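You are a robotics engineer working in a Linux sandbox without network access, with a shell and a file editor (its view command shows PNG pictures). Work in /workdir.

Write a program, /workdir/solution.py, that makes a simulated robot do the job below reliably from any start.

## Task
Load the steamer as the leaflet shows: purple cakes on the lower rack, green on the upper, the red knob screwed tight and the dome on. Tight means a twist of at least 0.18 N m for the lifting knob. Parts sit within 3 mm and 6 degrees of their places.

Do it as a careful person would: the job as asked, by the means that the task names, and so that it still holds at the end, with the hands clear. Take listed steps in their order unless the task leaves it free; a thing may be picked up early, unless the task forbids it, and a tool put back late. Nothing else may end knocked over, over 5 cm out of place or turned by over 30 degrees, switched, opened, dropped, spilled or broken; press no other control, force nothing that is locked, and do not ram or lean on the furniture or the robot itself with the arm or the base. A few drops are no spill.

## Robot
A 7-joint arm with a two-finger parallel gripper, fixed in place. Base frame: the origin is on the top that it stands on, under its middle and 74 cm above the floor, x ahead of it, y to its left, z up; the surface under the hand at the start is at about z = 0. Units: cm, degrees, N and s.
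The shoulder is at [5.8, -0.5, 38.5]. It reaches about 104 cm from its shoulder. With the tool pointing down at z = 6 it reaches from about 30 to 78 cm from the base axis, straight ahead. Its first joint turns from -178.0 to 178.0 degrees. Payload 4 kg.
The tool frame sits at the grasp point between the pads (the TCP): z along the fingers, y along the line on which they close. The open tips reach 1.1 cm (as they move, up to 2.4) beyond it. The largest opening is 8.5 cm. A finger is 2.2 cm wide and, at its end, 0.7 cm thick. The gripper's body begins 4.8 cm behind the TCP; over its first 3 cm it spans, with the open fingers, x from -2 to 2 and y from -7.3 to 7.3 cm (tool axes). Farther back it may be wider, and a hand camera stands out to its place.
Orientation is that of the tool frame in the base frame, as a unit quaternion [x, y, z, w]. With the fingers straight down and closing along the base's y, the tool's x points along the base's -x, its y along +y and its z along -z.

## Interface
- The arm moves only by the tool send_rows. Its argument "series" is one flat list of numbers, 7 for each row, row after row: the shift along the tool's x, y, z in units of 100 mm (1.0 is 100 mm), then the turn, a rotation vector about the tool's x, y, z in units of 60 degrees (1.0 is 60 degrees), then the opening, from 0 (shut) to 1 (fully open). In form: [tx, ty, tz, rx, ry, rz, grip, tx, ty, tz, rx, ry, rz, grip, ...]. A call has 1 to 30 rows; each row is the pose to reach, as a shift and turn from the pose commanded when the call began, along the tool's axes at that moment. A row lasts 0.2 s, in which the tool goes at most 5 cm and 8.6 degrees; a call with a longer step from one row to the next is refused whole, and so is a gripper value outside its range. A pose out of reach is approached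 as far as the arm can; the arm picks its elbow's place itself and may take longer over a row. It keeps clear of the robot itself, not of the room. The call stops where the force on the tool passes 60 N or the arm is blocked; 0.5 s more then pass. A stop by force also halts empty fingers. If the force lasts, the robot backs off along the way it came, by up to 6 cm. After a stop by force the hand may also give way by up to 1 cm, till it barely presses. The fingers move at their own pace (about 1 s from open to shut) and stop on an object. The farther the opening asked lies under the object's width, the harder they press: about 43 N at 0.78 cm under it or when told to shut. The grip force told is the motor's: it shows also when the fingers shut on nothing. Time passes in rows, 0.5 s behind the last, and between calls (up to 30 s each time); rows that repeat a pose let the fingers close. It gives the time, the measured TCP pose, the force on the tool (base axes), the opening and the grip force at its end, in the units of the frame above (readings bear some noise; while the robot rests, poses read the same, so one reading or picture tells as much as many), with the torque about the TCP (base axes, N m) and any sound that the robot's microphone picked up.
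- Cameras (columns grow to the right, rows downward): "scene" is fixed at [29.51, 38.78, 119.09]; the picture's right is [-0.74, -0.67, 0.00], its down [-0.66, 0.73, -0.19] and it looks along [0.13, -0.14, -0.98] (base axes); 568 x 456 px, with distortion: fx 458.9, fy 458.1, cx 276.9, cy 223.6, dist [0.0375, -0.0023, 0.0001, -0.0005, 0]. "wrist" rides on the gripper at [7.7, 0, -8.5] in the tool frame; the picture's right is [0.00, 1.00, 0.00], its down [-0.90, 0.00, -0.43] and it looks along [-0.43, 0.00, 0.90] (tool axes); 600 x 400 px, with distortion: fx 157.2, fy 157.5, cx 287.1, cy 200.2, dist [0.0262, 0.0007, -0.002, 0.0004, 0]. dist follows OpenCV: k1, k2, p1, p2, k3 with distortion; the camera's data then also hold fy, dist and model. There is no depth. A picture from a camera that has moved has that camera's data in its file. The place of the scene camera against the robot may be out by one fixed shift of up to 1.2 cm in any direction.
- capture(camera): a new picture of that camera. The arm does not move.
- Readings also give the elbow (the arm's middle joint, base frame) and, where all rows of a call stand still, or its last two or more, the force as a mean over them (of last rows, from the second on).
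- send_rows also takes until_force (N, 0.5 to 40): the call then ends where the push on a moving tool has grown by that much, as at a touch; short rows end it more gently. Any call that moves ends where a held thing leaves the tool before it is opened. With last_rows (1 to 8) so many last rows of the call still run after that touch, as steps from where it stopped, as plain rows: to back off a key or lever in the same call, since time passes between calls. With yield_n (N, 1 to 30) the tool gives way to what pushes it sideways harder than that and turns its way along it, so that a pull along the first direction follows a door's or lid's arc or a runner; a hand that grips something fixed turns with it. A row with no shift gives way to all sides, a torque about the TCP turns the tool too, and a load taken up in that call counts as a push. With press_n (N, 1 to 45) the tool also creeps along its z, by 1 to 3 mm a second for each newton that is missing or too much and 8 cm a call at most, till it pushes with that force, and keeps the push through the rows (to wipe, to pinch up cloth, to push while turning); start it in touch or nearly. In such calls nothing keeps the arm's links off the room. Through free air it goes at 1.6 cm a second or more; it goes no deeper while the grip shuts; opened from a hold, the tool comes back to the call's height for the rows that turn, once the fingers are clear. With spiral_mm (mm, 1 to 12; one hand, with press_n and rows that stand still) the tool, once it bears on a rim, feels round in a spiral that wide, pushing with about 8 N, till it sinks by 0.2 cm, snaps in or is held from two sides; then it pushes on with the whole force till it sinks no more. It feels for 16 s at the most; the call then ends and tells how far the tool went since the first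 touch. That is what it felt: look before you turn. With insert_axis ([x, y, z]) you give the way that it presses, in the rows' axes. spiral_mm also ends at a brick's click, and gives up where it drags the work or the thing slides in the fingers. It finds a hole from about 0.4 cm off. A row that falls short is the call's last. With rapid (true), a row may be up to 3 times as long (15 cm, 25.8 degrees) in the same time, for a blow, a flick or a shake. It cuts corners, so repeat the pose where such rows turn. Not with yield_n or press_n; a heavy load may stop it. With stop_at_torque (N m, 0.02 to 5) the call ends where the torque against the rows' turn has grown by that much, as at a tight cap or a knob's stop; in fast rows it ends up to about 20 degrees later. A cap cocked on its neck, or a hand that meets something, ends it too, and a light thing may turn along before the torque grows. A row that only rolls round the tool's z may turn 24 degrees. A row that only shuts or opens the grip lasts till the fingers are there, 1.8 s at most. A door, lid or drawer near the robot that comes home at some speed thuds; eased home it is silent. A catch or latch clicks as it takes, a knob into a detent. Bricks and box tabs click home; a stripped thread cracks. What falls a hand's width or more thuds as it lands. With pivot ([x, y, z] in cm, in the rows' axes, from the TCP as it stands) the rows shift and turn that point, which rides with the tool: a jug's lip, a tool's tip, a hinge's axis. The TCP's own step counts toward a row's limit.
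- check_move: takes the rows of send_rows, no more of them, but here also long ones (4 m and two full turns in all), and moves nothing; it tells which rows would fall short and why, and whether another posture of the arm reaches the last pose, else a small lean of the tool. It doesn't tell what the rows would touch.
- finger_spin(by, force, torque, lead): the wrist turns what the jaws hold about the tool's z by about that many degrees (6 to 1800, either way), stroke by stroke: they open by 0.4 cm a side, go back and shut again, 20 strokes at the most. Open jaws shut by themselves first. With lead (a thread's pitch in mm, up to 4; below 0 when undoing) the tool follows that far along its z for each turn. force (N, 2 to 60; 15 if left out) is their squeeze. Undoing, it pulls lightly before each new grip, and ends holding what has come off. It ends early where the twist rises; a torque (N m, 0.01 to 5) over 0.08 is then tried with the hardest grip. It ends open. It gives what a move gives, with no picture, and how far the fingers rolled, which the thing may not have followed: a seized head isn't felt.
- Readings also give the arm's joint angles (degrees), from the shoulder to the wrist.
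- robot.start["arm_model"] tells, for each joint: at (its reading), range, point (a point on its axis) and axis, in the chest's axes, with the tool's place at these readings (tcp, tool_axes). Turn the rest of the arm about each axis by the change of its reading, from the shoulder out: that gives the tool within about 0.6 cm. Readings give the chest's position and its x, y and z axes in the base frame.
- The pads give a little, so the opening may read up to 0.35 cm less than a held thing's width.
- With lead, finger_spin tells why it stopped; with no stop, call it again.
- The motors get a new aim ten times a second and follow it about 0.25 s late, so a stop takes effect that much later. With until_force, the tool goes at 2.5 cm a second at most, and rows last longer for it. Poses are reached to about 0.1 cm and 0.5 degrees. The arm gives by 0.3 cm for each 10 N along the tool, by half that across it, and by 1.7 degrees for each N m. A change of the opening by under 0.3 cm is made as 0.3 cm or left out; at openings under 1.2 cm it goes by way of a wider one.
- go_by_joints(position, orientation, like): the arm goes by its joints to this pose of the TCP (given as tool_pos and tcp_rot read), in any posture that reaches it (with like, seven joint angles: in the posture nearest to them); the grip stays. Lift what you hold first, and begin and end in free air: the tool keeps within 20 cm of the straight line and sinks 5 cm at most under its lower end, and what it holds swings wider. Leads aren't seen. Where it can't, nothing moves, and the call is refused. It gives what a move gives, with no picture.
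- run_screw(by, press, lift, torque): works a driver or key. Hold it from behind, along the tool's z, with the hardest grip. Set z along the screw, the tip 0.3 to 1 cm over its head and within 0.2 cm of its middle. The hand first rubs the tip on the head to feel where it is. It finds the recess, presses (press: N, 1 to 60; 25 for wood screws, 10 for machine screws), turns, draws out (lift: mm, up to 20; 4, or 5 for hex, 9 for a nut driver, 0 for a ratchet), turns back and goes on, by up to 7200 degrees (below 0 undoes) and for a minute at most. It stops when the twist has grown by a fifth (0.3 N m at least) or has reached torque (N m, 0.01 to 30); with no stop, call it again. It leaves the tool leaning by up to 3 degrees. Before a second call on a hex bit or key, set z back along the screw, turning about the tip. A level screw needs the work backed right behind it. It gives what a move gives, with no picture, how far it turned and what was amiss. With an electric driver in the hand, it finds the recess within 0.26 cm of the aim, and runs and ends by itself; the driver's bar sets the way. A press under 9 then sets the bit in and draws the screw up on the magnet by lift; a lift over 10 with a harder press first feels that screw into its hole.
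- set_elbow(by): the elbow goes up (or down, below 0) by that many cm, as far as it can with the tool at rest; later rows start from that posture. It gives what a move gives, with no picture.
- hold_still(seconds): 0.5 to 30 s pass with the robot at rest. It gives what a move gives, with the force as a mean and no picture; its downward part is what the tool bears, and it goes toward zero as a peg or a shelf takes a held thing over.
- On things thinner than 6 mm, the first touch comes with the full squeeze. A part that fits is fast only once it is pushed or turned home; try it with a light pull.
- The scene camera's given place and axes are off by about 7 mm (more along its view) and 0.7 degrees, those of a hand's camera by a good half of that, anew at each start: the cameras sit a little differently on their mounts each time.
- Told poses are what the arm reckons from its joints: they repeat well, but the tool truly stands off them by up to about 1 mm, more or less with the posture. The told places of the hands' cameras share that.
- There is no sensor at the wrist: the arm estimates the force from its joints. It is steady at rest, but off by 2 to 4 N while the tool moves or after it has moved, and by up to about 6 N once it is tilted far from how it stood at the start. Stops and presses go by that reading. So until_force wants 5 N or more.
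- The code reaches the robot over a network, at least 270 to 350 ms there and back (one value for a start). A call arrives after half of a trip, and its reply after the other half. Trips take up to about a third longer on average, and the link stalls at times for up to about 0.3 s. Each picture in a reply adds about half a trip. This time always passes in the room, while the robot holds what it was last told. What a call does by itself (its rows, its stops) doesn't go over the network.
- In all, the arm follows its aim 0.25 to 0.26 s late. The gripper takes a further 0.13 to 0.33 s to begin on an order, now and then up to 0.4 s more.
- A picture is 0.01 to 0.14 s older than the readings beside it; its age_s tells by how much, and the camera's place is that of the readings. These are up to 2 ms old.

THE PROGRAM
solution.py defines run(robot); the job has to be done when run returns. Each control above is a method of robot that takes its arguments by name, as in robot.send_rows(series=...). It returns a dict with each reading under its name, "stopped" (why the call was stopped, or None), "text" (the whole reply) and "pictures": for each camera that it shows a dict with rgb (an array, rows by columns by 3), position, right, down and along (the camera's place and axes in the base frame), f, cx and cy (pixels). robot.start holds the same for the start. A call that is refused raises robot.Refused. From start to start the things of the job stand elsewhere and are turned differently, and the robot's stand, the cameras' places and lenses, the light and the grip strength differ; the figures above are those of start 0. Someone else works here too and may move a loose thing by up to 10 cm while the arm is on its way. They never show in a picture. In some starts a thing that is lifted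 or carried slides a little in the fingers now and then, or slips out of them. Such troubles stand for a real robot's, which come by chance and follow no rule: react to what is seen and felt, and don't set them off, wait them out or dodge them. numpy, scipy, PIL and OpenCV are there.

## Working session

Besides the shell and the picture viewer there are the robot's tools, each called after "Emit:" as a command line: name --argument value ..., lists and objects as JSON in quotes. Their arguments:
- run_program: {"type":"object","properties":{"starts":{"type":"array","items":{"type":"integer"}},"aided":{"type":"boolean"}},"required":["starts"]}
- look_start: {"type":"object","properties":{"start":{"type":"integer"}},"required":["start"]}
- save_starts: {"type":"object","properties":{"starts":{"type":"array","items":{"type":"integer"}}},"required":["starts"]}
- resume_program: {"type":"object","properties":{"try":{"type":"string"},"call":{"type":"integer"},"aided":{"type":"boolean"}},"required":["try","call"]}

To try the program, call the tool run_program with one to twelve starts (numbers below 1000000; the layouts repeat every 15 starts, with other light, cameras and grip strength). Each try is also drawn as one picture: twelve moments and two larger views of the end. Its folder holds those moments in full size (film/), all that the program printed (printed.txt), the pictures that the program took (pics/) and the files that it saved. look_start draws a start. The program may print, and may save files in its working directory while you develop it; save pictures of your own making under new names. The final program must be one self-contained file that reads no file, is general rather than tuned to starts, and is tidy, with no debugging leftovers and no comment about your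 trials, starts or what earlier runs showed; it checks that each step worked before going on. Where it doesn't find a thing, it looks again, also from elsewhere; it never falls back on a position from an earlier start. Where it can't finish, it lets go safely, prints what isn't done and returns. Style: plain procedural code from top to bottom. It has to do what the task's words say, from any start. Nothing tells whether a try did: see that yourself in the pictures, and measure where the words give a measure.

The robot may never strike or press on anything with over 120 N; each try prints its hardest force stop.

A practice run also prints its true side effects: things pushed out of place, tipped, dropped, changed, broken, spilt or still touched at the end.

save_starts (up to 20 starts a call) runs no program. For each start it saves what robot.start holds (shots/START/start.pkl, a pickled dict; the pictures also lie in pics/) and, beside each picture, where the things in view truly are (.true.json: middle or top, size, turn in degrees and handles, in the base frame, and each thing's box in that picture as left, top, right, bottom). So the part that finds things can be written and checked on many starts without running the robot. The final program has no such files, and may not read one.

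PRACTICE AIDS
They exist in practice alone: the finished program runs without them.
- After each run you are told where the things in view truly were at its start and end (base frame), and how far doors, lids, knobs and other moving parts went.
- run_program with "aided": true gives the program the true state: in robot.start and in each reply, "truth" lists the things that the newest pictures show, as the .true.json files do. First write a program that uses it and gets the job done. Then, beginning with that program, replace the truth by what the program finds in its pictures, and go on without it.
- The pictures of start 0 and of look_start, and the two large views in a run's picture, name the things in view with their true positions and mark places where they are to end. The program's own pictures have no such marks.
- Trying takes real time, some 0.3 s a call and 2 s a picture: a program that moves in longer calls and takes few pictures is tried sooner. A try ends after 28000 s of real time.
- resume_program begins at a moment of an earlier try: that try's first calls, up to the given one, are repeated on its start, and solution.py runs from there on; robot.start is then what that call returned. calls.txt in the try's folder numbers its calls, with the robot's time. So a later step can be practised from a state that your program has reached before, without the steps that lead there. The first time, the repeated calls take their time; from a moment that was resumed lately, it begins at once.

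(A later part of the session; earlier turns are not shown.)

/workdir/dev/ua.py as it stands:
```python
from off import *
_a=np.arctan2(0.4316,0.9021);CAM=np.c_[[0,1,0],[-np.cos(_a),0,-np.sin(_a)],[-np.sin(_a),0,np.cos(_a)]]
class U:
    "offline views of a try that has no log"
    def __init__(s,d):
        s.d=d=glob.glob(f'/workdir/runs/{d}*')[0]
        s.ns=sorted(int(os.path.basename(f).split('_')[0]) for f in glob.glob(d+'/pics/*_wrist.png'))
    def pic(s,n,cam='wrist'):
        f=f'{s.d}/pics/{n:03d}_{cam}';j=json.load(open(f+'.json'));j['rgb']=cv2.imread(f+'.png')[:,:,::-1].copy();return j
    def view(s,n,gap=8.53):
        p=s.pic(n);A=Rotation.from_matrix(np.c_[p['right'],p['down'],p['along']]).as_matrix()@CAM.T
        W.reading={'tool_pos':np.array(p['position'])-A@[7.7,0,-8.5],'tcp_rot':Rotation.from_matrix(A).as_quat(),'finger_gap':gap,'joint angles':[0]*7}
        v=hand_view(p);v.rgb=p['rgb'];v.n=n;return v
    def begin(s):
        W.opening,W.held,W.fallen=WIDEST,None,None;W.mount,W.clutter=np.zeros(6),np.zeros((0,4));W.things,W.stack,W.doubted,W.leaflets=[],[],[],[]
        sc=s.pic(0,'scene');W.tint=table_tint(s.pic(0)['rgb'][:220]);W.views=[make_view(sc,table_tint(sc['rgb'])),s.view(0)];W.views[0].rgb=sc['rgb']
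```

View /workdir/dev/a.png

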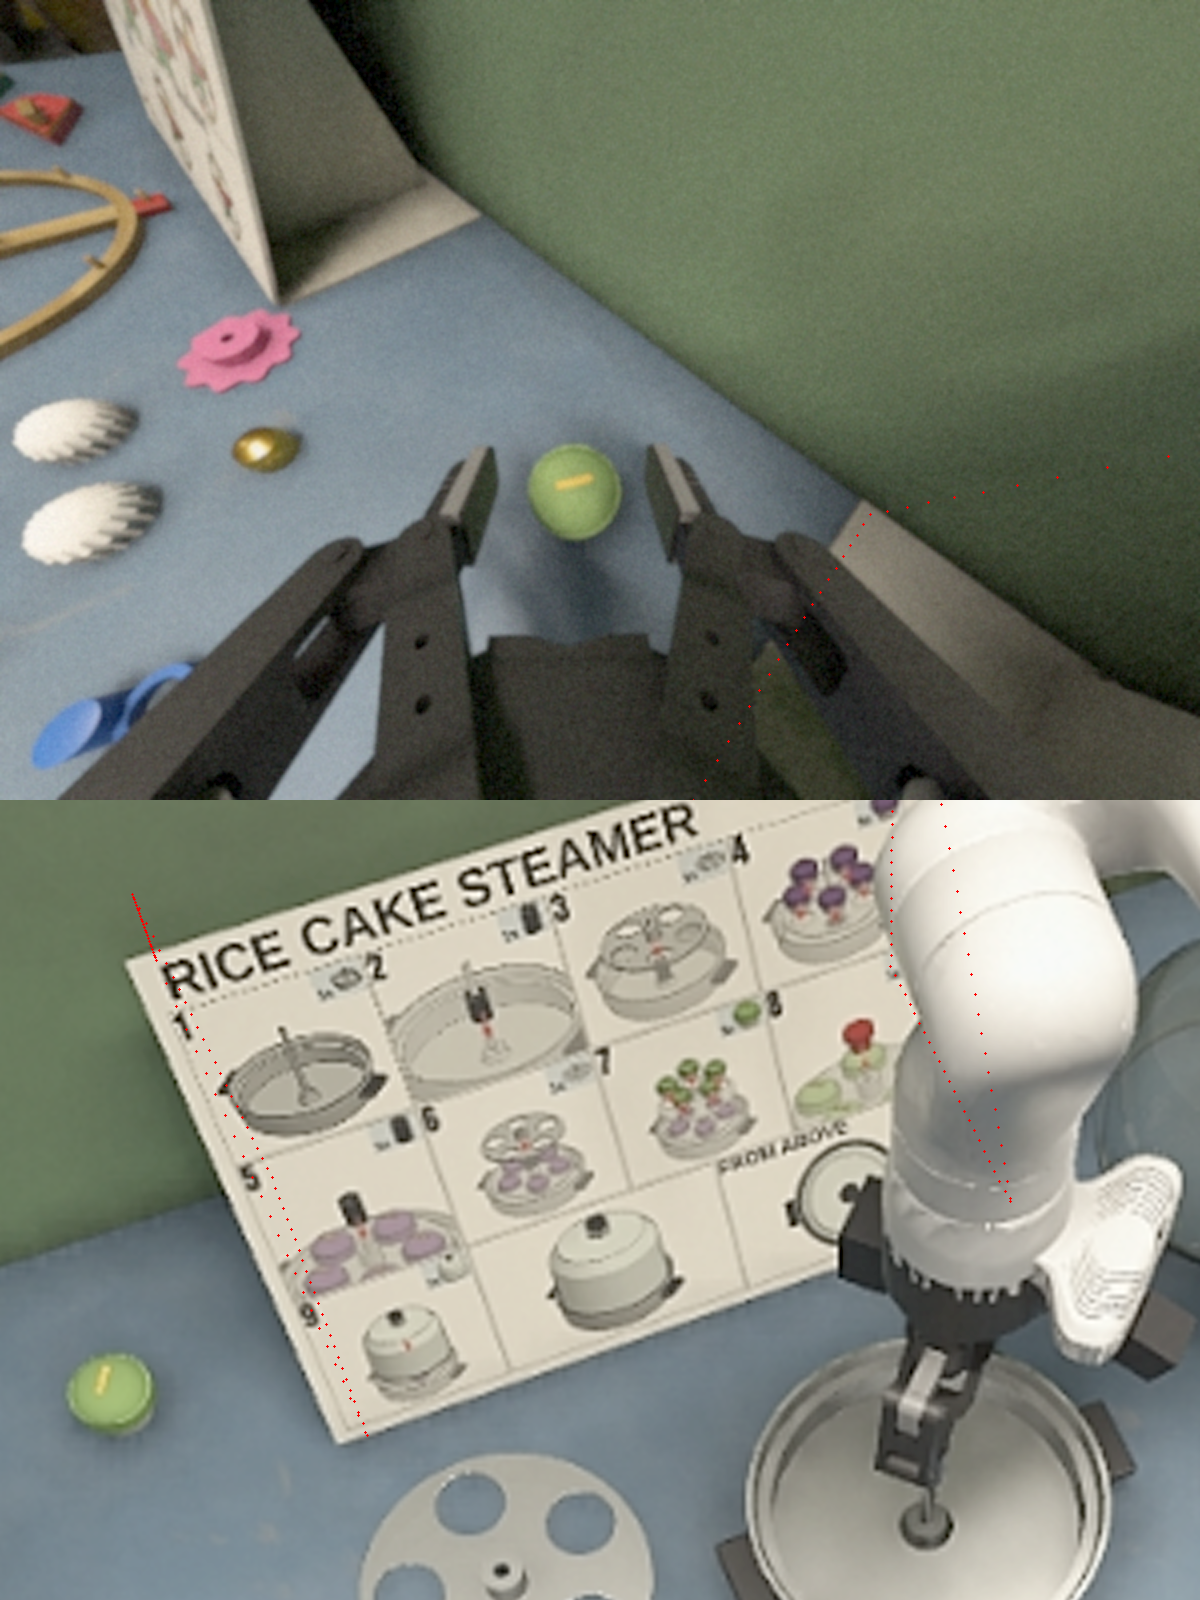

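```bash
cd /workdir; cmp solution.py runs/037_start212/solution.py && echo same; cat dev/src/a_head*; cat dev/w1.py; wc -l dev/src/*
```

```text
same
"""Load the rice cake steamer as its leaflet shows.

The order is: spacer, lower rack, five purple cakes, spacer, upper rack, five green cakes,
red knob, dome. All is found with the cameras. Units are cm, degrees and N, in the base frame.
The hand's attitude is given by its face (the compass direction of the tool's x, where the
camera sits) and its lean (how far the fingers tip from straight down toward that side).
"""
import cv2
import numpy as np
from scipy.spatial.transform import Rotation

# The robot
SHOULDER = np.array([6.0, 0.0, 38.5])
UPPER_ARM, FOREARM, HAND = 42.08, 31.43, 30.95
WIDEST = 8.5
UP = np.array([0.0, 0.0, 1.0])
# Its foot, first link and mast as upright cylinders (x, y, radius, top), and the mast's plate as planes.
STAND = np.array([(0, 0, 11, 7), (6, 0, 5, 45), (-5, 18, 4, 150)], float)
PLATE = np.array([(1, 0, 0, 12), (-1, 0, 0, 9), (0, 1, 0, 22.5), (0, -1, 0, 12), (0, 0, 1, 10), (0, 0, -1, -7)], float)


class Trouble(Exception):
    """A step cannot be done."""


class Record:
    """A bag of named values."""

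    def __init__(self, **values):
        vars(self).update(values)


def copy_of(record, **changes):
    return Record(**{**vars(record), **changes})


# What the program knows so far; run() fills it in.
W = Record()


# ---------------------------------------------------------------- geometry

def wrap(angle, period=360.0):
    return (angle + period / 2) % period - period / 2


def toward(angle):
    """Level unit vector(s) in a compass direction."""
    a = np.radians(angle)
    return np.stack([np.cos(a), np.sin(a), 0 * a], -1)


def bearing(vector):
    return np.degrees(np.arctan2(vector[1], vector[0]))


def at(place, z):
    return np.array([place[0], place[1], z], float)


def apart(a, b):
    """Level distance."""
    return np.hypot(a[0] - b[0], a[1] - b[1])


def circle(radius, z, count):
    return radius * toward(np.arange(count) * 360.0 / count) + z * UP


def attitude(face, lean=0.0):
    return Rotation.from_euler("ZY", [face, -lean], degrees=True).as_matrix() * [1, -1, -1]


def ramp(value, zero, one):
    return np.clip((value - zero) / (one - zero), 0, 1)


def fingertip(gap):
    """How far the tips reach beyond the TCP at this opening."""
    return 2.47 - 0.0235 * (gap - 0.9) ** 2


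# ---------------------------------------------------------------- the parts

# How each kind shows from above: colour, height, radius of its core, radii of a ring round it
# that should not have that colour, and how much that ring counts.
SPOTS = {"pan": [("grey", 4.45, 10.0, 10.8, 12.3, 1.0), ("bright", 4.45, 10.0, 10.8, 12.3, 1.0)],
         "dome": [("black", 14.5, 1.4, 3.2, 4.4, 1.0), ("grey", 7.0, 9.0, 12.0, 14.0, 0.5)],
         "rack": [("grey", 0.2, 8.2, 8.8, 9.9, 1.0)],
         "spacer": [("black", 1.7, 0.8, 2.2, 3.1, 2.0)],
         "knob": [("red", 2.0, 1.2, 2.4, 3.3, 2.0)],
         "purple cake": [("purple", 2.6, 1.9, 3.0, 3.8, 1.5)],
         "green cake": [("green", 2.6, 1.9, 3.0, 3.8, 1.5)]}

# The kinds as convex solids of revolution, each given by rings (radius, height).
CUP = [[(1.7, 0), (1.95, 1.3)], [(2.28, 1.3), (2.36, 2.5), (1.9, 3.15), (1.45, 3.52), (0.75, 3.75), (0, 3.8)]]
SOLIDS = {"pan": [[(9.3, 0), (10.3, 4.45)], [(0.4, 4.45), (0.4, 13.4)]],
          "dome": [[(9.35, 0), (9.35, 8.75), (8.55, 9.7), (7.67, 10.7), (6.1, 11.5), (4, 12.1)],
                   [(2.0, 12.3), (2.0, 12.6)], [(1.75, 13.7), (1.75, 14.95)]],
          "rack": [[(8.37, 0), (8.37, 0.2)], [(1.1, 0.2), (1.1, 2.3)]],
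          "spacer": [[(1.1, 0), (1.1, 2.9), (0.94, 3.1)]],
          "knob": [[(1.1, 0), (1.29, 0.5), (1.57, 2.2), (1.44, 2.4)]],
          "purple cake": CUP, "green cake": CUP}
LEAFLET = np.array([(-1, 0, 0, 0), (1, 0, 0, 19.3), (0, 0, 1, 26.5), (-0.866, 0, 0.5, 0.3)])  # its profile, as planes
ROD, NECK = 13.4, 12.4  # the heights of the rod's top and of the lower end of its thread
SUNK = 1.3  # how far a cake's cup hangs below its rack
HOLES = 5.6 * toward(90 + 72 * np.array([0, 2, 4, 1, 3]))  # in an order that keeps a rack in balance

# How each kind is gripped: height of the grasp point, how far that lies beyond the TCP,
# the width there, and the openings before and in the grip.
GRIPS = {"dome": (14.5, 0.7, 3.5, 5.8, 2.8),
         "rack": (1.7, 1.4, 2.25, 4.2, 1.6),
         "spacer": (2.3, 1.3, 2.1, 4.0, 1.6),
         "knob": (1.95, 1.2, 3.15, 5.0, 2.7),
         "purple cake": (2.05, 1.4, 4.65, 6.0, 4.2),
         "green cake": (2.05, 1.4, 4.65, 6.0, 4.2)}

# The kit in the order of the search: kind, number, and the least score that counts as found.
KIT = [("pan", 1, 0.52), ("dome", 1, 0.5), ("rack", 2, 0.45), ("purple cake", 5, 0.5), ("green cake", 5, 0.5),
       ("knob", 1, 0.55), ("spacer", 2, 0.45)]


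def turned(angle):
    return Rotation.from_euler("z", angle, degrees=True).as_matrix()


def new_thing(kind, place, yaw=0.0):
    """A thing's place is the middle of its underside."""
    return Record(kind=kind, place=np.array(place, float), axes=turned(yaw), fitted=False, cakes=0, seat=None)


def yaw_of(thing):
    return bearing(thing.axes[:, 0])


def tilt_of(thing):
    return np.degrees(np.arccos(min(thing.axes[2, 2], 1.0)))


def stand_on_table(thing):
    thing.place, thing.axes = at(thing.place, 0), turned(yaw_of(thing))


def radius_of(kind):
    return max(r for solid in SOLIDS[kind] for r, _ in solid)


def body_points(thing):
    return thing.place + np.vstack([circle(r, z, 24) for solid in SOLIDS[thing.kind] for r, z in solid]) @ thing.axes.T


def posts_of(thing):
    """Upright cylinders (x, y, radius, top) that enclose a thing."""
    posts = [(*thing.place[:2], r, thing.place[2] + z) for solid in SOLIDS[thing.kind] for r, z in solid[1:]]
    if thing.kind == "pan":
        rim = [(x, y, 0.7, 4.45) for x, y, _ in thing.place + circle(9.7, 0, 72)]
        handles = [(*(thing.place + thing.axes @ (x, y, 0))[:2], 1.9, 3.7) for x in (-10.8, 10.8) for y in (-1, 1)]
        return [(*thing.place[:2], 9.5, 0.7)] + posts[1:] + rim + handles
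    return posts


from ua import *
main.dbg=lambda *a:None
u=U('037_start215');u.begin();H=[(n,u.view(n).hand) for n in u.ns[1:70]]
k=[i for i,(n,h) in enumerate(H) if h[2]<25][0];V=[u.view(n) for n,h in H[:k]];find_walls(W.views+V)
take_stock(V);C=[u.view(n) for n,h in H[k:k+7]];fit_mount(C,min(loose('rack'),key=lambda r:apart(r.place,C[3].hand)));take_stock(V);print(W.mount)
cake=max(loose('green cake'),key=lambda t:t.place[0]);print(cake.place,apart(cake.place,SHOULDER))
print([(n,*np.round(u.view(n).hand[:5]).astype(int).tolist()) for n in u.ns[-75:] if u.view(n).hand[0]>70])
print('clutter',W.clutter[np.hypot(*(W.clutter[:,:2]-cake.place[:2]).T)<20]);print([(l.place,yaw_of(l)) for l in W.leaflets],W.walls)
for name,p in (('seen',cake.place),('true',np.array([102.7,14.6,0]))):
    cake.place=p
    for lean in (45,50,55,60,65,70,75,80):
        out=[]
        for turn in (-20,-10,0,10,20,30):
            h=grasp_stance(cake,heading(p)+turn,lean);col=[raised(h,r) for r in (0,1.5,3,5)]
            out.append('%5.1f/%4.1f'%(np.linalg.norm(arm_posture(h)[1]-SHOULDER),clearance(col,6,cake).min()))
        print(name,lean,*out,'z %.1f nod %.0f'%(h[2],arm_posture(grasp_stance(cake,heading(p),lean))[0][5]))
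  161 dev/src/a_head.py
  103 dev/src/b_pic.py
  198 dev/src/c_find.py
  311 dev/src/d_move.py
  183 dev/src/e_survey.py
  253 dev/src/f_hand.py
   94 dev/src/f_loose.py
  373 dev/src/g_job.py
   68 dev/src/z_run.py
 1744 total
```

```bash
cd /workdir; cat dev/src/f_hand*; cat dev/src/f_loose*
```

```text
# ---------------------------------------------------------------- picking up and setting down

FACES = np.arange(-160, 161, 10)
LEANS = (-30, 65)  # how far the hand can lean when it is down at the table


def upright_lean(axis):
    """The lean at which an axis, given in the tool frame, points up."""
    return np.degrees(np.arctan2(axis[0], -axis[2]))


def holding(place, face):
    """The stance with this face that has the held thing at a place, and as upright as the hand can make it."""
    lean = np.clip(upright_lean(W.held.grip_axes[:, 2]), *LEANS)
    return np.r_[place - attitude(face, lean) @ W.held.grip_place, face, lean]


def held_yaw():
    """The held thing's yaw against the hand's face."""
    return bearing(attitude(0, holding(UP, 0)[4]) @ W.held.grip_axes[:, 0])


def carried():
    """The held thing, with its pose brought up to date."""
    place, axes = tool_pose()
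    W.held.place, W.held.axes = place + axes @ W.held.grip_place, axes @ W.held.grip_axes
    return W.held


def attach(thing, place, axes):
    """Take a thing to be in the fingers, with this pose."""
    tool_place, tool_axes = tool_pose()
    thing.grip_place, thing.grip_axes = (place - tool_place) @ tool_axes, tool_axes.T @ axes
    radius = radius_of(thing.kind)
    disc = np.vstack([circle(r, 0, int(4 * r) + 6) for r in np.arange(radius, 0, -1.5)])
    thing.load = np.c_[thing.grip_place + disc @ thing.grip_axes.T, np.zeros(len(disc))]
    W.held = thing


def grasp_stance(thing, face, lean):
    """The stance that grips a thing, with the fingertips off what it rests on."""
    height, beyond, width = GRIPS[thing.kind][:3]
    axes, middle = attitude(face, lean), thing.place + height * thing.axes[:, 2]
    tips_below = (beyond - fingertip(width)) * axes[2, 2] + 1.1 * abs(axes[2, 0])
    middle[2] = max(middle[2], body_points(thing)[:, 2].min() + tips_below + 0.35)
    return np.r_[middle - beyond * axes[:, 2], face, lean]


def grasp_merit(thing, hand, suits):
    """How good a grasp is: roomy, easy for the arm, little leaned and fit for the placing. None if it will not do."""
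    column = [raised(hand, rise) for rise in (0, 1.5, 3, 5)]
    axis, (turn, lean) = thing.axes[:, 2] @ attitude(*hand[3:]), to_polar(hand)[3:]
    if abs(axis[1]) > 0.1 or abs(turn) > 165 or not all(map(reachable, column)):
        return None
    room = clearance(column, GRIPS[thing.kind][3], thing).min()
    if room < -0.2 or lean > 35 and tilt_of(thing) > 5 and not leans_well(hand):
        return None
    joints, _, elbow = arm_posture(hand)
    tilt_left = abs(upright_lean(axis) - np.clip(upright_lean(axis), *LEANS))
    awkward = (abs(turn) / 300 + abs(lean) / 50 + tilt_left / 10 + ramp(abs(joints[5]), 20, 0)
               + 0.3 * (not reachable(hand, 0.6)) + 0.5 * ramp(elbow_room(elbow), 10, 0))
    return 3 * min(room, 1.0) + (lean == 0 and suits(yaw_of(thing) - hand[3])) - awkward


def choose_grasp(thing, suits=lambda yaw: False):
    """The best grasp across a thing's axis that the hand can get to."""
    options = []
    for lean in (0, 10, -10, 20, -20, -30, 30, 40, 45, 50, 55, 60, 65):
        for turn in FACES if lean < 40 else np.arange(-160, 161, 2.5):
            hand = grasp_stance(thing, heading(thing.place) + turn, lean)
            merit = grasp_merit(thing, hand, suits)
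            if merit is not None:
                options.append((merit, hand))
        if max([merit for merit, _ in options], default=0) > 2:
            break
    for _, hand in sorted(options, key=lambda option: -option[0])[:25]:
        if way_to(raised(hand, 5), thing):
            return hand
    raise Trouble(f"there is no room to grip the {thing.kind}")


def fit_cake(view, cake, spread, face=0.0):
    """Fit a cake, and its strip, whatever way that points."""
    rough = fit([view], cake, np.r_[spread[:5], 0], (6, 4, 3), face)
    rough.axes = rough.axes @ turned(wrap(strip_direction(view, rough) - yaw_of(rough), 180))
    guess = copy_of(cake, axes=cake.axes @ turned(yaw_of(rough) - yaw_of(cake)))
    found = fit([view], guess, spread, (6, 4, 3, 2, 2), face)
    found.axes = found.axes @ turned(wrap(strip_direction(view, found) - yaw_of(found), 180) / 2)
    return found


def fit_standing(view, thing):
    """Fit a thing that stands on the table."""
    guesses = [copy_of(thing, place=thing.place + ahead * toward(view.hand[3])) for ahead in (0, -0.6, 0.6, -1.2, 1.2)]
    if thing.kind == "rack":
        return fit_any_yaw([view], thing, (1, 1, 0, 0, 0, 10), 72)
    if "cake" in thing.kind:
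        return best_of(fit_cake(view, guess, (1, 1, 0, 0, 0, 5)) for guess in guesses[:3])
    return best_of(fit([view], guess, (1, 1, 0, 0, 0, 0), (6, 4, 3, 2, 2)) for guess in guesses)


def measure(thing, view):
    """Measure a loose thing in a close view; tells whether it, or something like it, is there."""
    large = [body_points(other) for other in W.things if other.kind in ("pan", "dome") and other is not thing]
    places = sightings(thing, without([view], large))
    fits = [fit_standing(view, copy_of(thing, place=place)) for place in places + [thing.place]]
    found = max(fits, key=lambda found: min(found.quality, 0.7) - 0.01 * apart(found.place, thing.place))
    dbg("measure", thing.kind, thing.place, found.place, found.quality)
    thing.fitted = found.quality > 0.45
    if thing.fitted:
        thing.place, thing.axes = found.place, found.axes
    elif places:
        thing.place = places[0]
    return thing.fitted or bool(places)


def grip(thing, hand):
    """Go down on a thing from just above, and close the fingers on it."""
    opening, thing.width, thing.seat = W.opening, GRIPS[thing.kind][2], None
    shift(raised(hand, 3))
    if shift(hand, 0.5, guard=10):
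        raise Trouble(f"the fingers met something beside the {thing.kind}")
    set_fingers(GRIPS[thing.kind][4])
    if abs(W.reading["finger_gap"] - thing.width) > 0.3:
        set_fingers(opening)
        raise Trouble(f"the fingers did not get hold of the {thing.kind}")
    across = tool_pose()[1][:, 1]
    attach(thing, thing.place - across * ((thing.place - tool_pose()[0]) @ across), thing.axes)


def pick(thing, suits):
    """Look at a thing from close by, grip it and lift it."""
    set_fingers(GRIPS[thing.kind][3])
    for _ in range(5):
        hand = choose_grasp(thing, suits)
        travel(raised(hand, 5), thing)
        expected = thing.place
        if not measure(thing, look()):
            raise Trouble(f"the {thing.kind} is not where it was")
        if thing.fitted and apart(expected, thing.place) < 1.2:
            break
    else:
        W.fallen = thing
        raise Trouble(f"the {thing.kind} does not stand as it should")
    hand = choose_grasp(thing, suits) if hand[4] == 0 else grasp_stance(thing, *hand[3:])
    travel(raised(hand, 5), thing)
    grip(thing, hand)
    shift(raised(hand_now(), 5), 1.0)


def check_grip():
    """Measure how the held thing lies in the fingers now; tells whether that is clear."""
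    thing, view, face = carried(), look(), hand_now()[3]
    slid = [copy_of(thing, place=thing.place - by * UP) for by in (0, 0.4, -0.4, 0.8, -0.8)]
    if "cake" in thing.kind:
        found = best_of(fit_cake(view, guess, (0.2, 0.05, 0.2, 0, 2, 5), face) for guess in slid)
    elif thing.kind == "rack":
        guesses = [copy_of(guess, axes=turned(turn) @ thing.axes) for guess in slid for turn in (0, -8, 8, -16, 16)]
        found = best_of(fit([view], guess, (0.3, 0.1, 0.3, 1, 5, 5), (6, 4, 3, 2, 2), face) for guess in guesses)
    elif thing.kind == "dome":
        guesses = [copy_of(guess, place=guess.place + by * toward(face)) for guess in slid for by in (0, -0.4, 0.4)]
        found = best_of(fit([view], guess, (0.3, 0.1, 0.3, 0.5, 3, 0), (6, 4, 3, 2, 2), face) for guess in guesses)
    else:
        found = best_of(fit([view], guess, (0.1, 0.1, 0.2, 0, 0, 0), (4, 3, 2, 2), face) for guess in slid)
    dbg("grip", thing.kind, thing.grip_place, (found.place - thing.place) @ tool_pose()[1], tilt_of(found), wrap(yaw_of(found) - yaw_of(thing)), found.quality)
    if found.quality < 0.5:
        return False
    if radius_of(thing.kind) < 3:
        # A small thing's distance shows poorly, and it is likeliest to have slid along the fingers.
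        sight = thing.place + 2 * UP - view.origin
        prior = np.diag([0.07, 0.07, 0.3]) ** 2
        noise = 0.04 ** 2 * np.eye(3) + 0.25 ** 2 * np.outer(sight, sight) / (sight @ sight)
        found.place = thing.place + prior @ np.linalg.solve(prior + noise, found.place - thing.place)
    attach(thing, found.place, found.axes)
    return True


def trust_grip():
    if not check_grip():
        raise Trouble(f"the {W.held.kind} has slid in the fingers")


def lower_to(z, step):
    """Lower the held thing straight down till its underside is at a height; tells whether it touched first.

    The force reading jumps as the arm starts, so a touch counts only when a second push gets no farther.
    """
    goal, stopped_at = raised(hand_now(), z - carried().place[2]), np.inf
    while shift(stance(hand_now(), *goal[2:]), step, guard=6):
        if hand_now()[2] > stopped_at - 0.15 or hand_now()[2] < goal[2] + 0.2:
            return True
        stopped_at = hand_now()[2]
    return False


def let_go(opening):
    thing, W.held = carried(), None
    set_fingers(opening)
    return thing


def droop():
    """How far the held thing reaches below the middle of its underside, when held as upright as can be."""
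    axes = attitude(*holding(UP, 0)[3:]) @ W.held.grip_axes
    return -body_points(copy_of(W.held, place=0 * UP, axes=axes))[:, 2].min()


def free_spot():
    """A spot for the held thing where the hand can later take it from straight above, and the stance over it."""
    thing, height = carried(), droop()
    righting = holding(UP, 0)[4] > max(35, hand_now()[4] + 10)
    grid = level_grid(SHOULDER + [20, 0, 0], 50, 2.0)
    span = np.linalg.norm(grid - at(SHOULDER, 0), axis=-1)
    spots = grid[on_table(grid, radius_of(thing.kind) + 4) & (span > (46 if righting else 32)) & (span < 66)]
    room = room_around(np.c_[spots, np.full(len(spots), radius_of(thing.kind))])
    merit = 8 * np.minimum(room, 5) - np.linalg.norm(spots - thing.place, axis=1)
    for index in np.argsort(-merit)[:400 if righting else 60]:
        for turn in sorted(FACES if righting else FACES[::3], key=lambda turn: abs(turn - to_polar(hand_now())[3])):
            hand = holding(at(spots[index], height + 0.5 * righting), heading(spots[index]) + turn)
            column = [raised(hand, rise) for rise in (0, 2, 5)]
            if (room[index] > 1 and all(reachable(step, 1) and abs(arm_posture(step)[0][5]) > 15 for step in column)
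                    and (not righting or all(map(leans_well, column))) and elbow_room(arm_posture(hand)[2]) > 14
                    and clearance(column, GRIPS[thing.kind][3]).min() > 0.8 and way_to(column[-1])):
                return spots[index], column[-1]
    raise Trouble(f"there is no free spot for the {thing.kind}")


def set_down():
    """Stand the held thing on a free spot."""
    thing = carried()
    spot, above = free_spot()
    travel(above)
    check_grip()
    shift(holding(at(spot, droop() + 1.2), above[3]), 1.0, guard=10)
    lower_to(droop() - 0.1, 0.15)
    let_go(GRIPS[thing.kind][3])
    stand_on_table(thing)
    shift(raised(hand_now(), 5), 1.0)


def take(kind, suits=lambda yaw: True):
    """Get a thing of a kind into an upright grip; suits tells which yaws against the hand's face will do."""
    if not loose(kind):
        raise Trouble(f"no {kind} is to be seen")
    thing = min(loose(kind), key=lambda thing: apart(thing.place, W.stack[0].place))
    for _ in range(3):
        pick(thing, suits)
        if abs(hand_now()[4]) < 3 and suits(held_yaw()):
            return thing
        set_down()
    raise Trouble(f"no grip on the {kind} suits its place")


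# ---------------------------------------------------------------- fallen things

# The kinds that, or whose shadows, can be mistaken for each kind.
MISTAKEN_FOR = {"rack": list(SOLIDS),
                "dome": ["spacer"],
                "spacer": ["spacer", "dome", "knob", "purple cake", "green cake"],
                "knob": [],
                "purple cake": ["purple cake", "dome"],
                "green cake": ["green cake", "dome"]}


def likeliest_place(views, thing, half):
    """The place near a thing, at any height, where the views look most as if one of its kind stood; and its score."""
    found = []
    for z in np.arange(-1.5, ROD, 0.75):
        grid = level_grid(thing.place, half, 0.4) + z * UP
        score = evidence(views, thing.kind, grid)
        if "cake" in thing.kind:  # upside down it is a pale disc in a thin ring of its colour
            ring = spot_score(views, grid, thing.kind.split()[0], 2.2, 2.5, 3.2, 4.0, 1.0)
            score = np.maximum(score, np.minimum(6 * ring, spot_score(views, grid, "grey", 3.8, 1.5, 3.0, 3.8, 1.0)))
        if z > 2:  # it has to rest on something
            score *= room_around(np.dstack([grid, 0 * score]), thing) < radius_of(thing.kind)
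        found += peaks(score * (1 - 0.01 * np.linalg.norm(grid - thing.place, axis=-1)), grid, 1, radius_of(thing.kind))
    return max(found, key=lambda peak: peak[1])


def fit_any_way(views, thing):
    """The best of the fits that begin with the thing tipped to all sides, as far as its kind can lie."""
    tilts = {"rack": (0, 15), "dome": (0, 15), "spacer": (0, 30, 80)}.get(thing.kind, (0, 25, 70, 105, 180))
    height, spread = SPOTS[thing.kind][0][1], (1, 1, 1, 15, 15, 15)
    rough = []
    for yaw in yaw_of(thing) + np.arange(0, 72 if thing.kind == "rack" else 1, 18):
        for tilt in tilts:
            for side in range(0, 360, 30) if tilt % 180 else [0]:
                axes = Rotation.from_rotvec(tilt * toward(side), degrees=True).as_matrix() @ turned(yaw)
                guess = copy_of(thing, place=thing.place + height * (UP - axes[:, 2]), axes=axes)
                rough.append(fit(views, guess, spread, (8, 5, 3)))
    for found in rough:
        found.quality *= body_points(found)[:, 2].min() > -0.5
    return best_of(fit(views, guess, spread) for guess in sorted(rough, key=lambda guess: guess.quality)[-5:])


def find_fallen(thing):
    """Find where and how a thing lies, from high up and then from close by; tells whether it is near where it fell."""
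    others = [body_points(other) for other in W.things if other is not thing and other.kind in MISTAKEN_FOR[thing.kind]]
    stand_on_table(thing)
    views = []
    for half, height in [(24, 22), (8, 13)] if radius_of(thing.kind) < 3 else [(12, 31)]:
        posts = [(turn, -1, max(thing.place[2], 0) + height) for turn in (-110, 0, 110)]
        views += without(views_round(thing, posts), others)
        if not views:
            return False
        thing.place, score = likeliest_place(views, thing, half)
        dbg("fallen", thing.kind, len(views), thing.place, score)
        if score < 0.3:
            return False
    found = fit_any_way(views, thing)
    dbg("fallen fit", len(views), found.place, tilt_of(found), bearing(found.axes[:, 2]), found.quality)
    thing.place, thing.axes = found.place, found.axes
    return found.quality > 0.5


def clear_hand():
    """Lift the hand out of the work, and put down what it holds."""
    if not W.held:
        set_fingers(min(max(W.opening, W.reading["finger_gap"] + 1), WIDEST))
    lifts = [raised(hand_now(), by) for by in np.linspace(max(2, 18 - hand_now()[2]), 0, 12)]
    shift(next((hand for hand in lifts if reachable(hand, 0.3)), lifts[-2]), 1.0, guard=12)
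    if W.held:
        set_down()
    if wrist_flipped():
        unflip_wrist()


def recover(thing):
    """See that a fallen thing stands in its seat or on the table; tells whether it was found."""
    for _ in range(4):
        set_fingers(GRIPS[thing.kind][3])
        if not find_fallen(thing):
            break
        if tilt_of(thing) < 5 and thing.seat is not None and np.linalg.norm(thing.place - thing.seat) < 0.3:
            settle(thing)
            return True
        if tilt_of(thing) < 5 and thing.place[2] < 0.35:
            stand_on_table(thing)
            return True
        hand = choose_grasp(thing)
        travel(raised(hand, 5), thing)
        grip(thing, hand)
        clear_hand()
    W.doubted.append(copy_of(thing))
    return False
```

```bash
cd /workdir; cat dev/src/d_move*; grep -n -i "leaflet" dev/src/*
```

```text
# ---------------------------------------------------------------- room to move
# A stance of the hand is (x, y, z, face, lean).

def stance(place, z, face, lean=0.0):
    return np.array([place[0], place[1], z, face, lean], float)


def raised(hand, by):
    return hand + [0, 0, by, 0, 0]


def heading(place):
    return bearing(place[:2] - SHOULDER[:2])


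def arm_posture(hand):
    """Joint angles, wrist and elbow for a stance, with the elbow on top."""
    axes = attitude(*hand[3:])
    wrist = hand[:3] - HAND * axes[:, 2]
    span = wrist - SHOULDER
    bend = np.arccos(np.clip((span @ span - UPPER_ARM ** 2 - FOREARM ** 2) / (2 * UPPER_ARM * FOREARM), -1, 1))
    lift = (np.arctan2(np.hypot(*span[:2]), span[2])
            - np.arctan2(FOREARM * np.sin(bend), UPPER_ARM + FOREARM * np.cos(bend)))
    swing = bearing(span)
    elbow = SHOULDER + UPPER_ARM * (np.sin(lift) * toward(swing) + np.cos(lift) * UP)
    rest = Rotation.from_euler("ZY", [np.radians(swing), lift + bend]).as_matrix().T @ axes * [-1, -1, 1]
    twist = wrap(-bearing(rest[:, 2]), 180)
    rest = Rotation.from_euler("z", twist, degrees=True).as_matrix() @ rest
    nod, roll = np.degrees(np.arctan2([rest[0, 2], -rest[1, 0]], [rest[2, 2], rest[1, 1]]))
    return np.array([swing, np.degrees(lift), 0, np.degrees(bend), twist, nod, roll]), wrist, elbow


def reachable(hand, spare=0.0):
    joints, wrist, _ = arm_posture(hand)
    return 25 + 2 * spare < np.linalg.norm(wrist - SHOULDER) < 73.2 - spare and abs(joints[5]) < 112


def leans_well(hand):
    """Whether the hand can lean to a stance from upright, on the spot, with the wrist bent and within its range."""
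    steps = [stance(hand, hand[2], hand[3], lean) for lean in np.linspace(0, hand[4], 6)]
    twist, nod, roll = np.array([arm_posture(step)[0][4:] for step in steps]).T
    return all(map(reachable, steps)) and abs(twist).max() < 80 and nod.min() > 20 and abs(roll).max() < 160


def hand_balls(gap):
    """The hand as balls (x, y, z, radius) in the tool frame."""
    y, tip = gap / 2, fingertip(gap)
    joint, knuckle = np.array([y + 2.55, tip - 4.8]), np.array([6.15, -8.7 + 0.33 * (WIDEST - gap)])
    finger = [(x, y + 0.38, tip - d, 0.4) for x in (-0.72, 0, 0.72) for d in (0.4, 1.0, 1.7)]
    finger += [(x, y + 0.65, tip - 2.7, 0.7) for x in (-0.5, 0.5)] + [(0, y + 1.2, tip - 3.9, 1.3)]
    finger += [(x, *link, 0.75) for x in (-0.7, 0.7) for link in np.linspace(joint, knuckle, 4)]
    finger += [(0, y / 2 + 1.9, -6.0, 2.0), (0, 4.4, -8.1, 1.2), (0, 2.2, -7.8, 2.1), (5.5, 2.8, -15, 2.5)]
    body = [(0, 0, -7.5, 2.1), (8.2, 0, -9.7, 2.0), (5.2, 0, -11, 2.0), (-4.2, 0, -10, 2.1), (5.5, 0, -15, 2.5)]
    body += [(0, 0, z, 4.1) for z in (-11.5, -15, -19, -23)] + [(0, 0, z, 5.5) for z in (-28, -32)]
    return np.vstack([finger, np.array(finger) * [1, -1, 1, 1], body])


def outside(a, b):
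    """Distance from a body, given the distances from two of its surfaces that meet at right angles."""
    return np.hypot(np.maximum(a, 0), np.maximum(b, 0)) + np.minimum(np.maximum(a, b), 0)


def block_distance(points, block):
    """Distance from a convex block given as planes (outward normal, offset)."""
    return (points @ block[:, :3].T - block[:, 3]).max(-1)


def plane(normal, point):
    return np.r_[normal, np.dot(normal, point)]


def post_distance(points, posts):
    """Distance from the nearest of some upright cylinders (x, y, radius, top)."""
    flat = points.reshape(-1, 3)
    least = np.full(len(flat), 50.0)
    for start in range(0, len(flat), 500):
        some = flat[start:start + 500]
        low, high = some.min(0) - 8, some.max(0) + 8
        overlap = (posts[:, :2] + posts[:, 2:3] > low[:2]) & (posts[:, :2] - posts[:, 2:3] < high[:2])
        near = posts[overlap.all(1) & (posts[:, 3] > low[2])]
        side = np.hypot(some[:, :1] - near[:, 0], some[:, 1:2] - near[:, 1]) - near[:, 2]
        least[start:start + 500] = outside(side, some[:, 2:] - near[:, 3]).min(1, initial=50.0)
    return least.reshape(points.shape[:-1])


def room_around(balls, but=None):
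    """Free room round each ball (x, y, z, radius); the thing `but` is no obstacle."""
    points = balls[..., :3]
    posts = [STAND, W.clutter] + [posts_of(thing) for thing in W.things if thing is not but and thing is not W.held]
    room = post_distance(points, np.vstack(posts))
    for block in [PLATE] + W.walls:
        room = np.minimum(room, block_distance(points, block) - 0.7)
    for leaflet in W.leaflets:
        local = (points - leaflet.place) @ leaflet.axes
        room = np.minimum(room, outside(block_distance(local, LEAFLET), abs(local[..., 1]) - 21) - 0.2)
    return room - balls[..., 3]


def clearance(hands, gap, but=None, load=None):
    """Least free room round the hand and the forearm, and round the load (balls in the tool frame), per stance."""
    own = hand_balls(gap)
    local = own if load is None else np.vstack([own, load])
    balls = []
    for hand in hands:
        _, wrist, elbow = arm_posture(hand)
        forearm = np.linspace(wrist, elbow, 6)[1:]
        balls.append(np.vstack([np.c_[forearm, np.full(5, 5.5)],
                                np.c_[local[:, :3] @ attitude(*hand[3:]).T + hand[:3], local[:, 3]]]))
    balls = np.array(balls)
    over_table = (balls[:, :5 + len(own), 2] - balls[:, :5 + len(own), 3]).min(1)
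    return np.minimum(room_around(balls, but).min(1), np.where(over_table > 0.25, 50, -1))


def elbow_room(elbow):
    return room_around(np.r_[elbow, 5.5][None])[0]


def to_polar(hand):
    return np.array([apart(hand, SHOULDER), heading(hand), hand[2], wrap(hand[3] - heading(hand)), hand[4]])


def from_polar(polar):
    return stance(SHOULDER + polar[0] * toward(polar[1]), polar[2], polar[1] + polar[3], polar[4])


def effort(a, b):
    """Rows that the leg between two polar stances takes at full speed."""
    d = b - a
    length = np.linalg.norm([d[0], np.radians(d[1]) * max(a[0], b[0]), d[2]])
    return max(length / 4.7, np.hypot(d[1] + d[3], d[4]) / 8.0)


def route(start, goal, gap, load=None, but=None):
    """The lowest free way between two stances, as polar stances: up, round the base, and down.

    Where the direct way round is not free, it goes by the middle of the arm's range.
    """
    first, last = to_polar(start), to_polar(goal)
    if abs(W.reading["joint angles"][4]) < 90 and abs(first[3] - W.reading["joint angles"][6]) > 250:
        first[3] -= 360 * np.sign(first[3])
    start_room, goal_room = clearance([start, goal], gap, but, load) - 0.4
    for height in np.arange(max(start[2], goal[2]), max(start[2], goal[2], 38) + 1, 2.5):
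        tops = [np.r_[end[:2], height, end[3:]] for end in (first, last)]
        for top in tops:
            while abs(top[0] - 45) > 1 and not reachable(from_polar(top)):
                top[0] += np.sign(45 - top[0])
        for middle in ([], [np.r_[np.clip(top[0], 38, 50), top[1:]] for top in tops]):
            legs = [first, tops[0], *middle, tops[1], last]
            hands = [from_polar(polar) for a, b in zip(legs, legs[1:])
                     for polar in np.linspace(a, b, int(2.5 * effort(a, b)) + 2)[1:]]
            need = [min(1.5, start_room + 0.25 * apart(hand, start), goal_room + 0.25 * apart(hand, goal))
                    for hand in hands]
            if all(reachable(hand, -0.15) for hand in hands[1:]) and (clearance(hands, gap, but, load) > need).all():
                return legs
    return None


# ---------------------------------------------------------------- moving

def tool_pose():
    return np.array(W.reading["tool_pos"], float), Rotation.from_quat(W.reading["tcp_rot"]).as_matrix()


def hand_now():
    place, axes = tool_pose()
    return stance(place, place[2], bearing(axes[:, 1]) + 90, np.degrees(np.arctan2(axes[2, 0], -axes[2, 2])))


def note(reading):
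    """Keep a reply, and notice when a held thing is gone."""
    W.reading = reading
    if W.held and (reading["finger_gap"] < W.held.width - 0.6 or reading["grip_force"] < 3):
        thing, W.held = carried(), None
        if thing.seat is not None and apart(thing.place, thing.seat) < 0.6:
            settle(thing)  # it has most likely dropped into its seat, which its step goes on to check
        elif thing not in W.stack:
            W.fallen = thing
        raise Trouble(f"the {thing.kind} slipped out of the fingers")


def rows_for(hands):
    place, axes = tool_pose()
    series = []
    for hand in hands:
        turn = Rotation.from_matrix(axes.T @ attitude(*hand[3:])).as_rotvec(degrees=True)
        series += [*((hand[:3] - place) @ axes / 10), *(turn / 60), W.opening / WIDEST]
    return [float(value) for value in series]


def check_arrival(goal):
    """Make sure that a move has reached its stance; near the edge of its reach the arm needs a moment more."""
    if not W.reading["stopped"] and np.linalg.norm(hand_now()[:3] - goal[:3]) > 0.8:
        note(W.robot.hold_still(seconds=0.5))
    if W.reading["stopped"] or np.linalg.norm(hand_now()[:3] - goal[:3]) > 1.0:
        raise Trouble("a move was cut short")


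def shift(goal, step=2.5, guard=None):
    """A straight move. With a guard (N) it ends at a touch; tells whether it did."""
    while True:
        start = hand_now()
        change = np.r_[goal[:3] - start[:3], wrap(goal[3:] - start[3:])]
        count = int(max(np.linalg.norm(change[:3]) / step, np.hypot(*change[3:]) / 6)) + 1
        hands = [start + change * (k + 1) / count for k in range(min(count, 30))]
        note(W.robot.send_rows(series=rows_for(hands), **({"until_force": guard} if guard else {})))
        if W.reading["stopped"] and guard:
            return True
        check_arrival(hands[-1])
        if count <= 30:
            return False


def raise_elbow(slack):
    """Bring the elbow back on top when the arm has let it wander sideways."""
    for _ in range(2):
        if np.linalg.norm(arm_posture(hand_now())[2] - W.reading["elbow"]) < slack:
            return
        note(W.robot.set_elbow(by=20))
    if elbow_room(W.reading["elbow"]) < min(3, elbow_room(arm_posture(hand_now())[2]) - 6):
        raise Trouble("the elbow is too near to something")


def sweep(a, b):
    """One leg of a route, in parts that start and stop softly.

    The parts are short where the elbow has little room, and where a nearly straight wrist makes it wander.
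    """
    postures = [arm_posture(from_polar(polar)) for polar in np.linspace(a, b, 9)]
    wary = any(abs(joints[5]) < 25 or elbow_room(elbow) < 14 for joints, _, elbow in postures)
    rows = effort(a, b) * (2.0 if W.held else 1.3)
    swing, roll = (b - a)[[1, 3]]
    parts = int(max(rows / 28, abs(roll) / 100, abs(swing + roll) / 140, wary * effort(a, b) / 2.5)) + 1
    time = np.linspace(0, 1, int(rows / parts) + 3)[1:]
    for part in range(parts):
        shares = (part + time - np.sin(2 * np.pi * time) * 0.045) / parts
        hands = [from_polar(a + (b - a) * share) for share in shares]
        note(W.robot.send_rows(series=rows_for(hands)))
        check_arrival(hands[-1])
        raise_elbow(6 if wary else 7)


def way_to(goal, but=None):
    return route(hand_now(), goal, max(W.opening, W.reading["finger_gap"]), W.held and W.held.load, but)


def follow(goal, but=None):
    legs = way_to(goal, but)
    if legs is None:
        raise Trouble("there is no free way for the hand")
    for a, b in zip(legs, legs[1:]):
        if effort(a, b) > 0.08:
            sweep(a, b)


def wrist_flipped():
    return not W.held and abs(W.reading["joint angles"][4]) > 100


def unflip_wrist():
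    """Bring the wrist back to its usual posture, high over the table where there is most room."""
    now = to_polar(hand_now())
    goals = [from_polar([54, angle, 37, 0, 38]) for angle in range(-90, 91, 15)]
    goal = max(goals, key=lambda goal: min(clearance([goal], WIDEST)[0], 9) - abs(heading(goal) - now[1]) / 30)
    follow(from_polar([44, heading(goal), 33, *now[3:]]))
    orientation = Rotation.from_matrix(attitude(*goal[3:])).as_quat()
    note(W.robot.go_by_joints(position=goal[:3].tolist(), orientation=orientation.tolist(),
                              like=arm_posture(goal)[0].tolist()))


def travel(goal, but=None):
    """Go to a stance by a free way; an upright hand arrives with the wrist in its usual posture.

    A steep lean is taken on and off on the spot, where the wrist allows it.
    """
    if abs(goal[4] - hand_now()[4]) > 35:
        for end in (hand_now(), goal):
            upright = stance(end, max(end[2], 15), end[3])
            if end[4] > 35 and leans_well(end) and way_to(upright, but):
                follow(upright, but)
    follow(goal, but)
    if abs(goal[4]) < 5 and wrist_flipped():
        unflip_wrist()
        follow(goal, but)


def set_fingers(opening):
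    W.opening = opening
    note(W.robot.send_rows(series=[0.0] * 6 + [opening / WIDEST]))


def hand_view(picture):
    """A view from the hand camera, with the fingers and the robot's stand marked as hiding what is behind."""
    view = make_view(picture, W.tint)
    view.on_hand, view.hand = True, hand_now()
    place, axes = tool_pose()
    y, tip = W.reading["finger_gap"] / 2, fingertip(W.reading["finger_gap"])
    pad = [(x, y + dy, tip - dz) for x in (-1.1, 1.1) for dy, dz in ((0, 0), (0.75, 0), (0, 3.8), (1.4, 3.0))]
    links = [(x, *corner) for x in (-1.9, 1.9)
             for corner in ((y + 0.3, tip - 3.0), (y + 3.0, tip - 4.6), (7.0, -8.5), (0.5, -7.0))]
    palm = [(x, side, z) for x in (-2, 2.2) for side in (-1, 3.5) for z in (-5.6, -9)]
    hide(view, np.array([(x, y, z) for x in (-9, 12) for y in (-12, 22.5) for z in (7, 10)]), 4)
    for part in (pad, links, palm):
        for side in (1, -1):
            hide(view, np.array(part) * [1, side, 1] @ axes.T + place, 2 if W.mount.any() else 12)
    return view


def look():
    return hand_view(W.robot.capture(camera="wrist")["pictures"]["wrist"])


dev/src/a_head.py:1:"""Load the rice cake steamer as its leaflet shows.
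dev/src/a_head.py:104:LEAFLET = np.array([(-1, 0, 0, 0), (1, 0, 0, 19.3), (0, 0, 1, 26.5), (-0.866, 0, 0.5, 0.3)])  # its profile, as planes
dev/src/c_find.py:83:    if thing.kind == "leaflet":
dev/src/d_move.py:93:    for leaflet in W.leaflets:
dev/src/d_move.py:94:        local = (points - leaflet.place) @ leaflet.axes
dev/src/d_move.py:95:        room = np.minimum(room, outside(block_distance(local, LEAFLET), abs(local[..., 1]) - 21) - 0.2)
dev/src/e_survey.py:34:def find_leaflets(views):
dev/src/e_survey.py:35:    """The leaflets on their stands. A leaflet's place is the middle of its foot, and it leans back along its x."""
dev/src/e_survey.py:46:    leaflets = []
dev/src/e_survey.py:50:            guesses = [new_thing("leaflet", place + side * toward(yaw + 90), yaw) for side in (-5, -2.5, 0, 2.5, 5)]
dev/src/e_survey.py:51:            leaflets.append(best_of(fit(views, guess, (2, 2, 0, 0, 0, 3), (10, 8, 6, 4, 3, 2), mount_spread=(0.2, 0.2))
dev/src/e_survey.py:53:    return leaflets
dev/src/e_survey.py:70:    """Find the leaflets and the parts that are not in the steamer yet; gives the kinds that are missing."""
dev/src/e_survey.py:71:    W.leaflets = leaflets = find_leaflets(views)
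dev/src/e_survey.py:74:    views = without(views, [leaflet.place + corners @ leaflet.axes.T for leaflet in leaflets])
dev/src/e_survey.py:93:    if "pan" not in missing and not W.stack and leaflets:
dev/src/e_survey.py:95:        pan.axes = min(leaflets, key=lambda leaflet: apart(leaflet.place, pan.place)).axes @ turned(-90)
dev/src/z_run.py:49:    W.things, W.stack, W.doubted, W.leaflets = [], [], [], []
```

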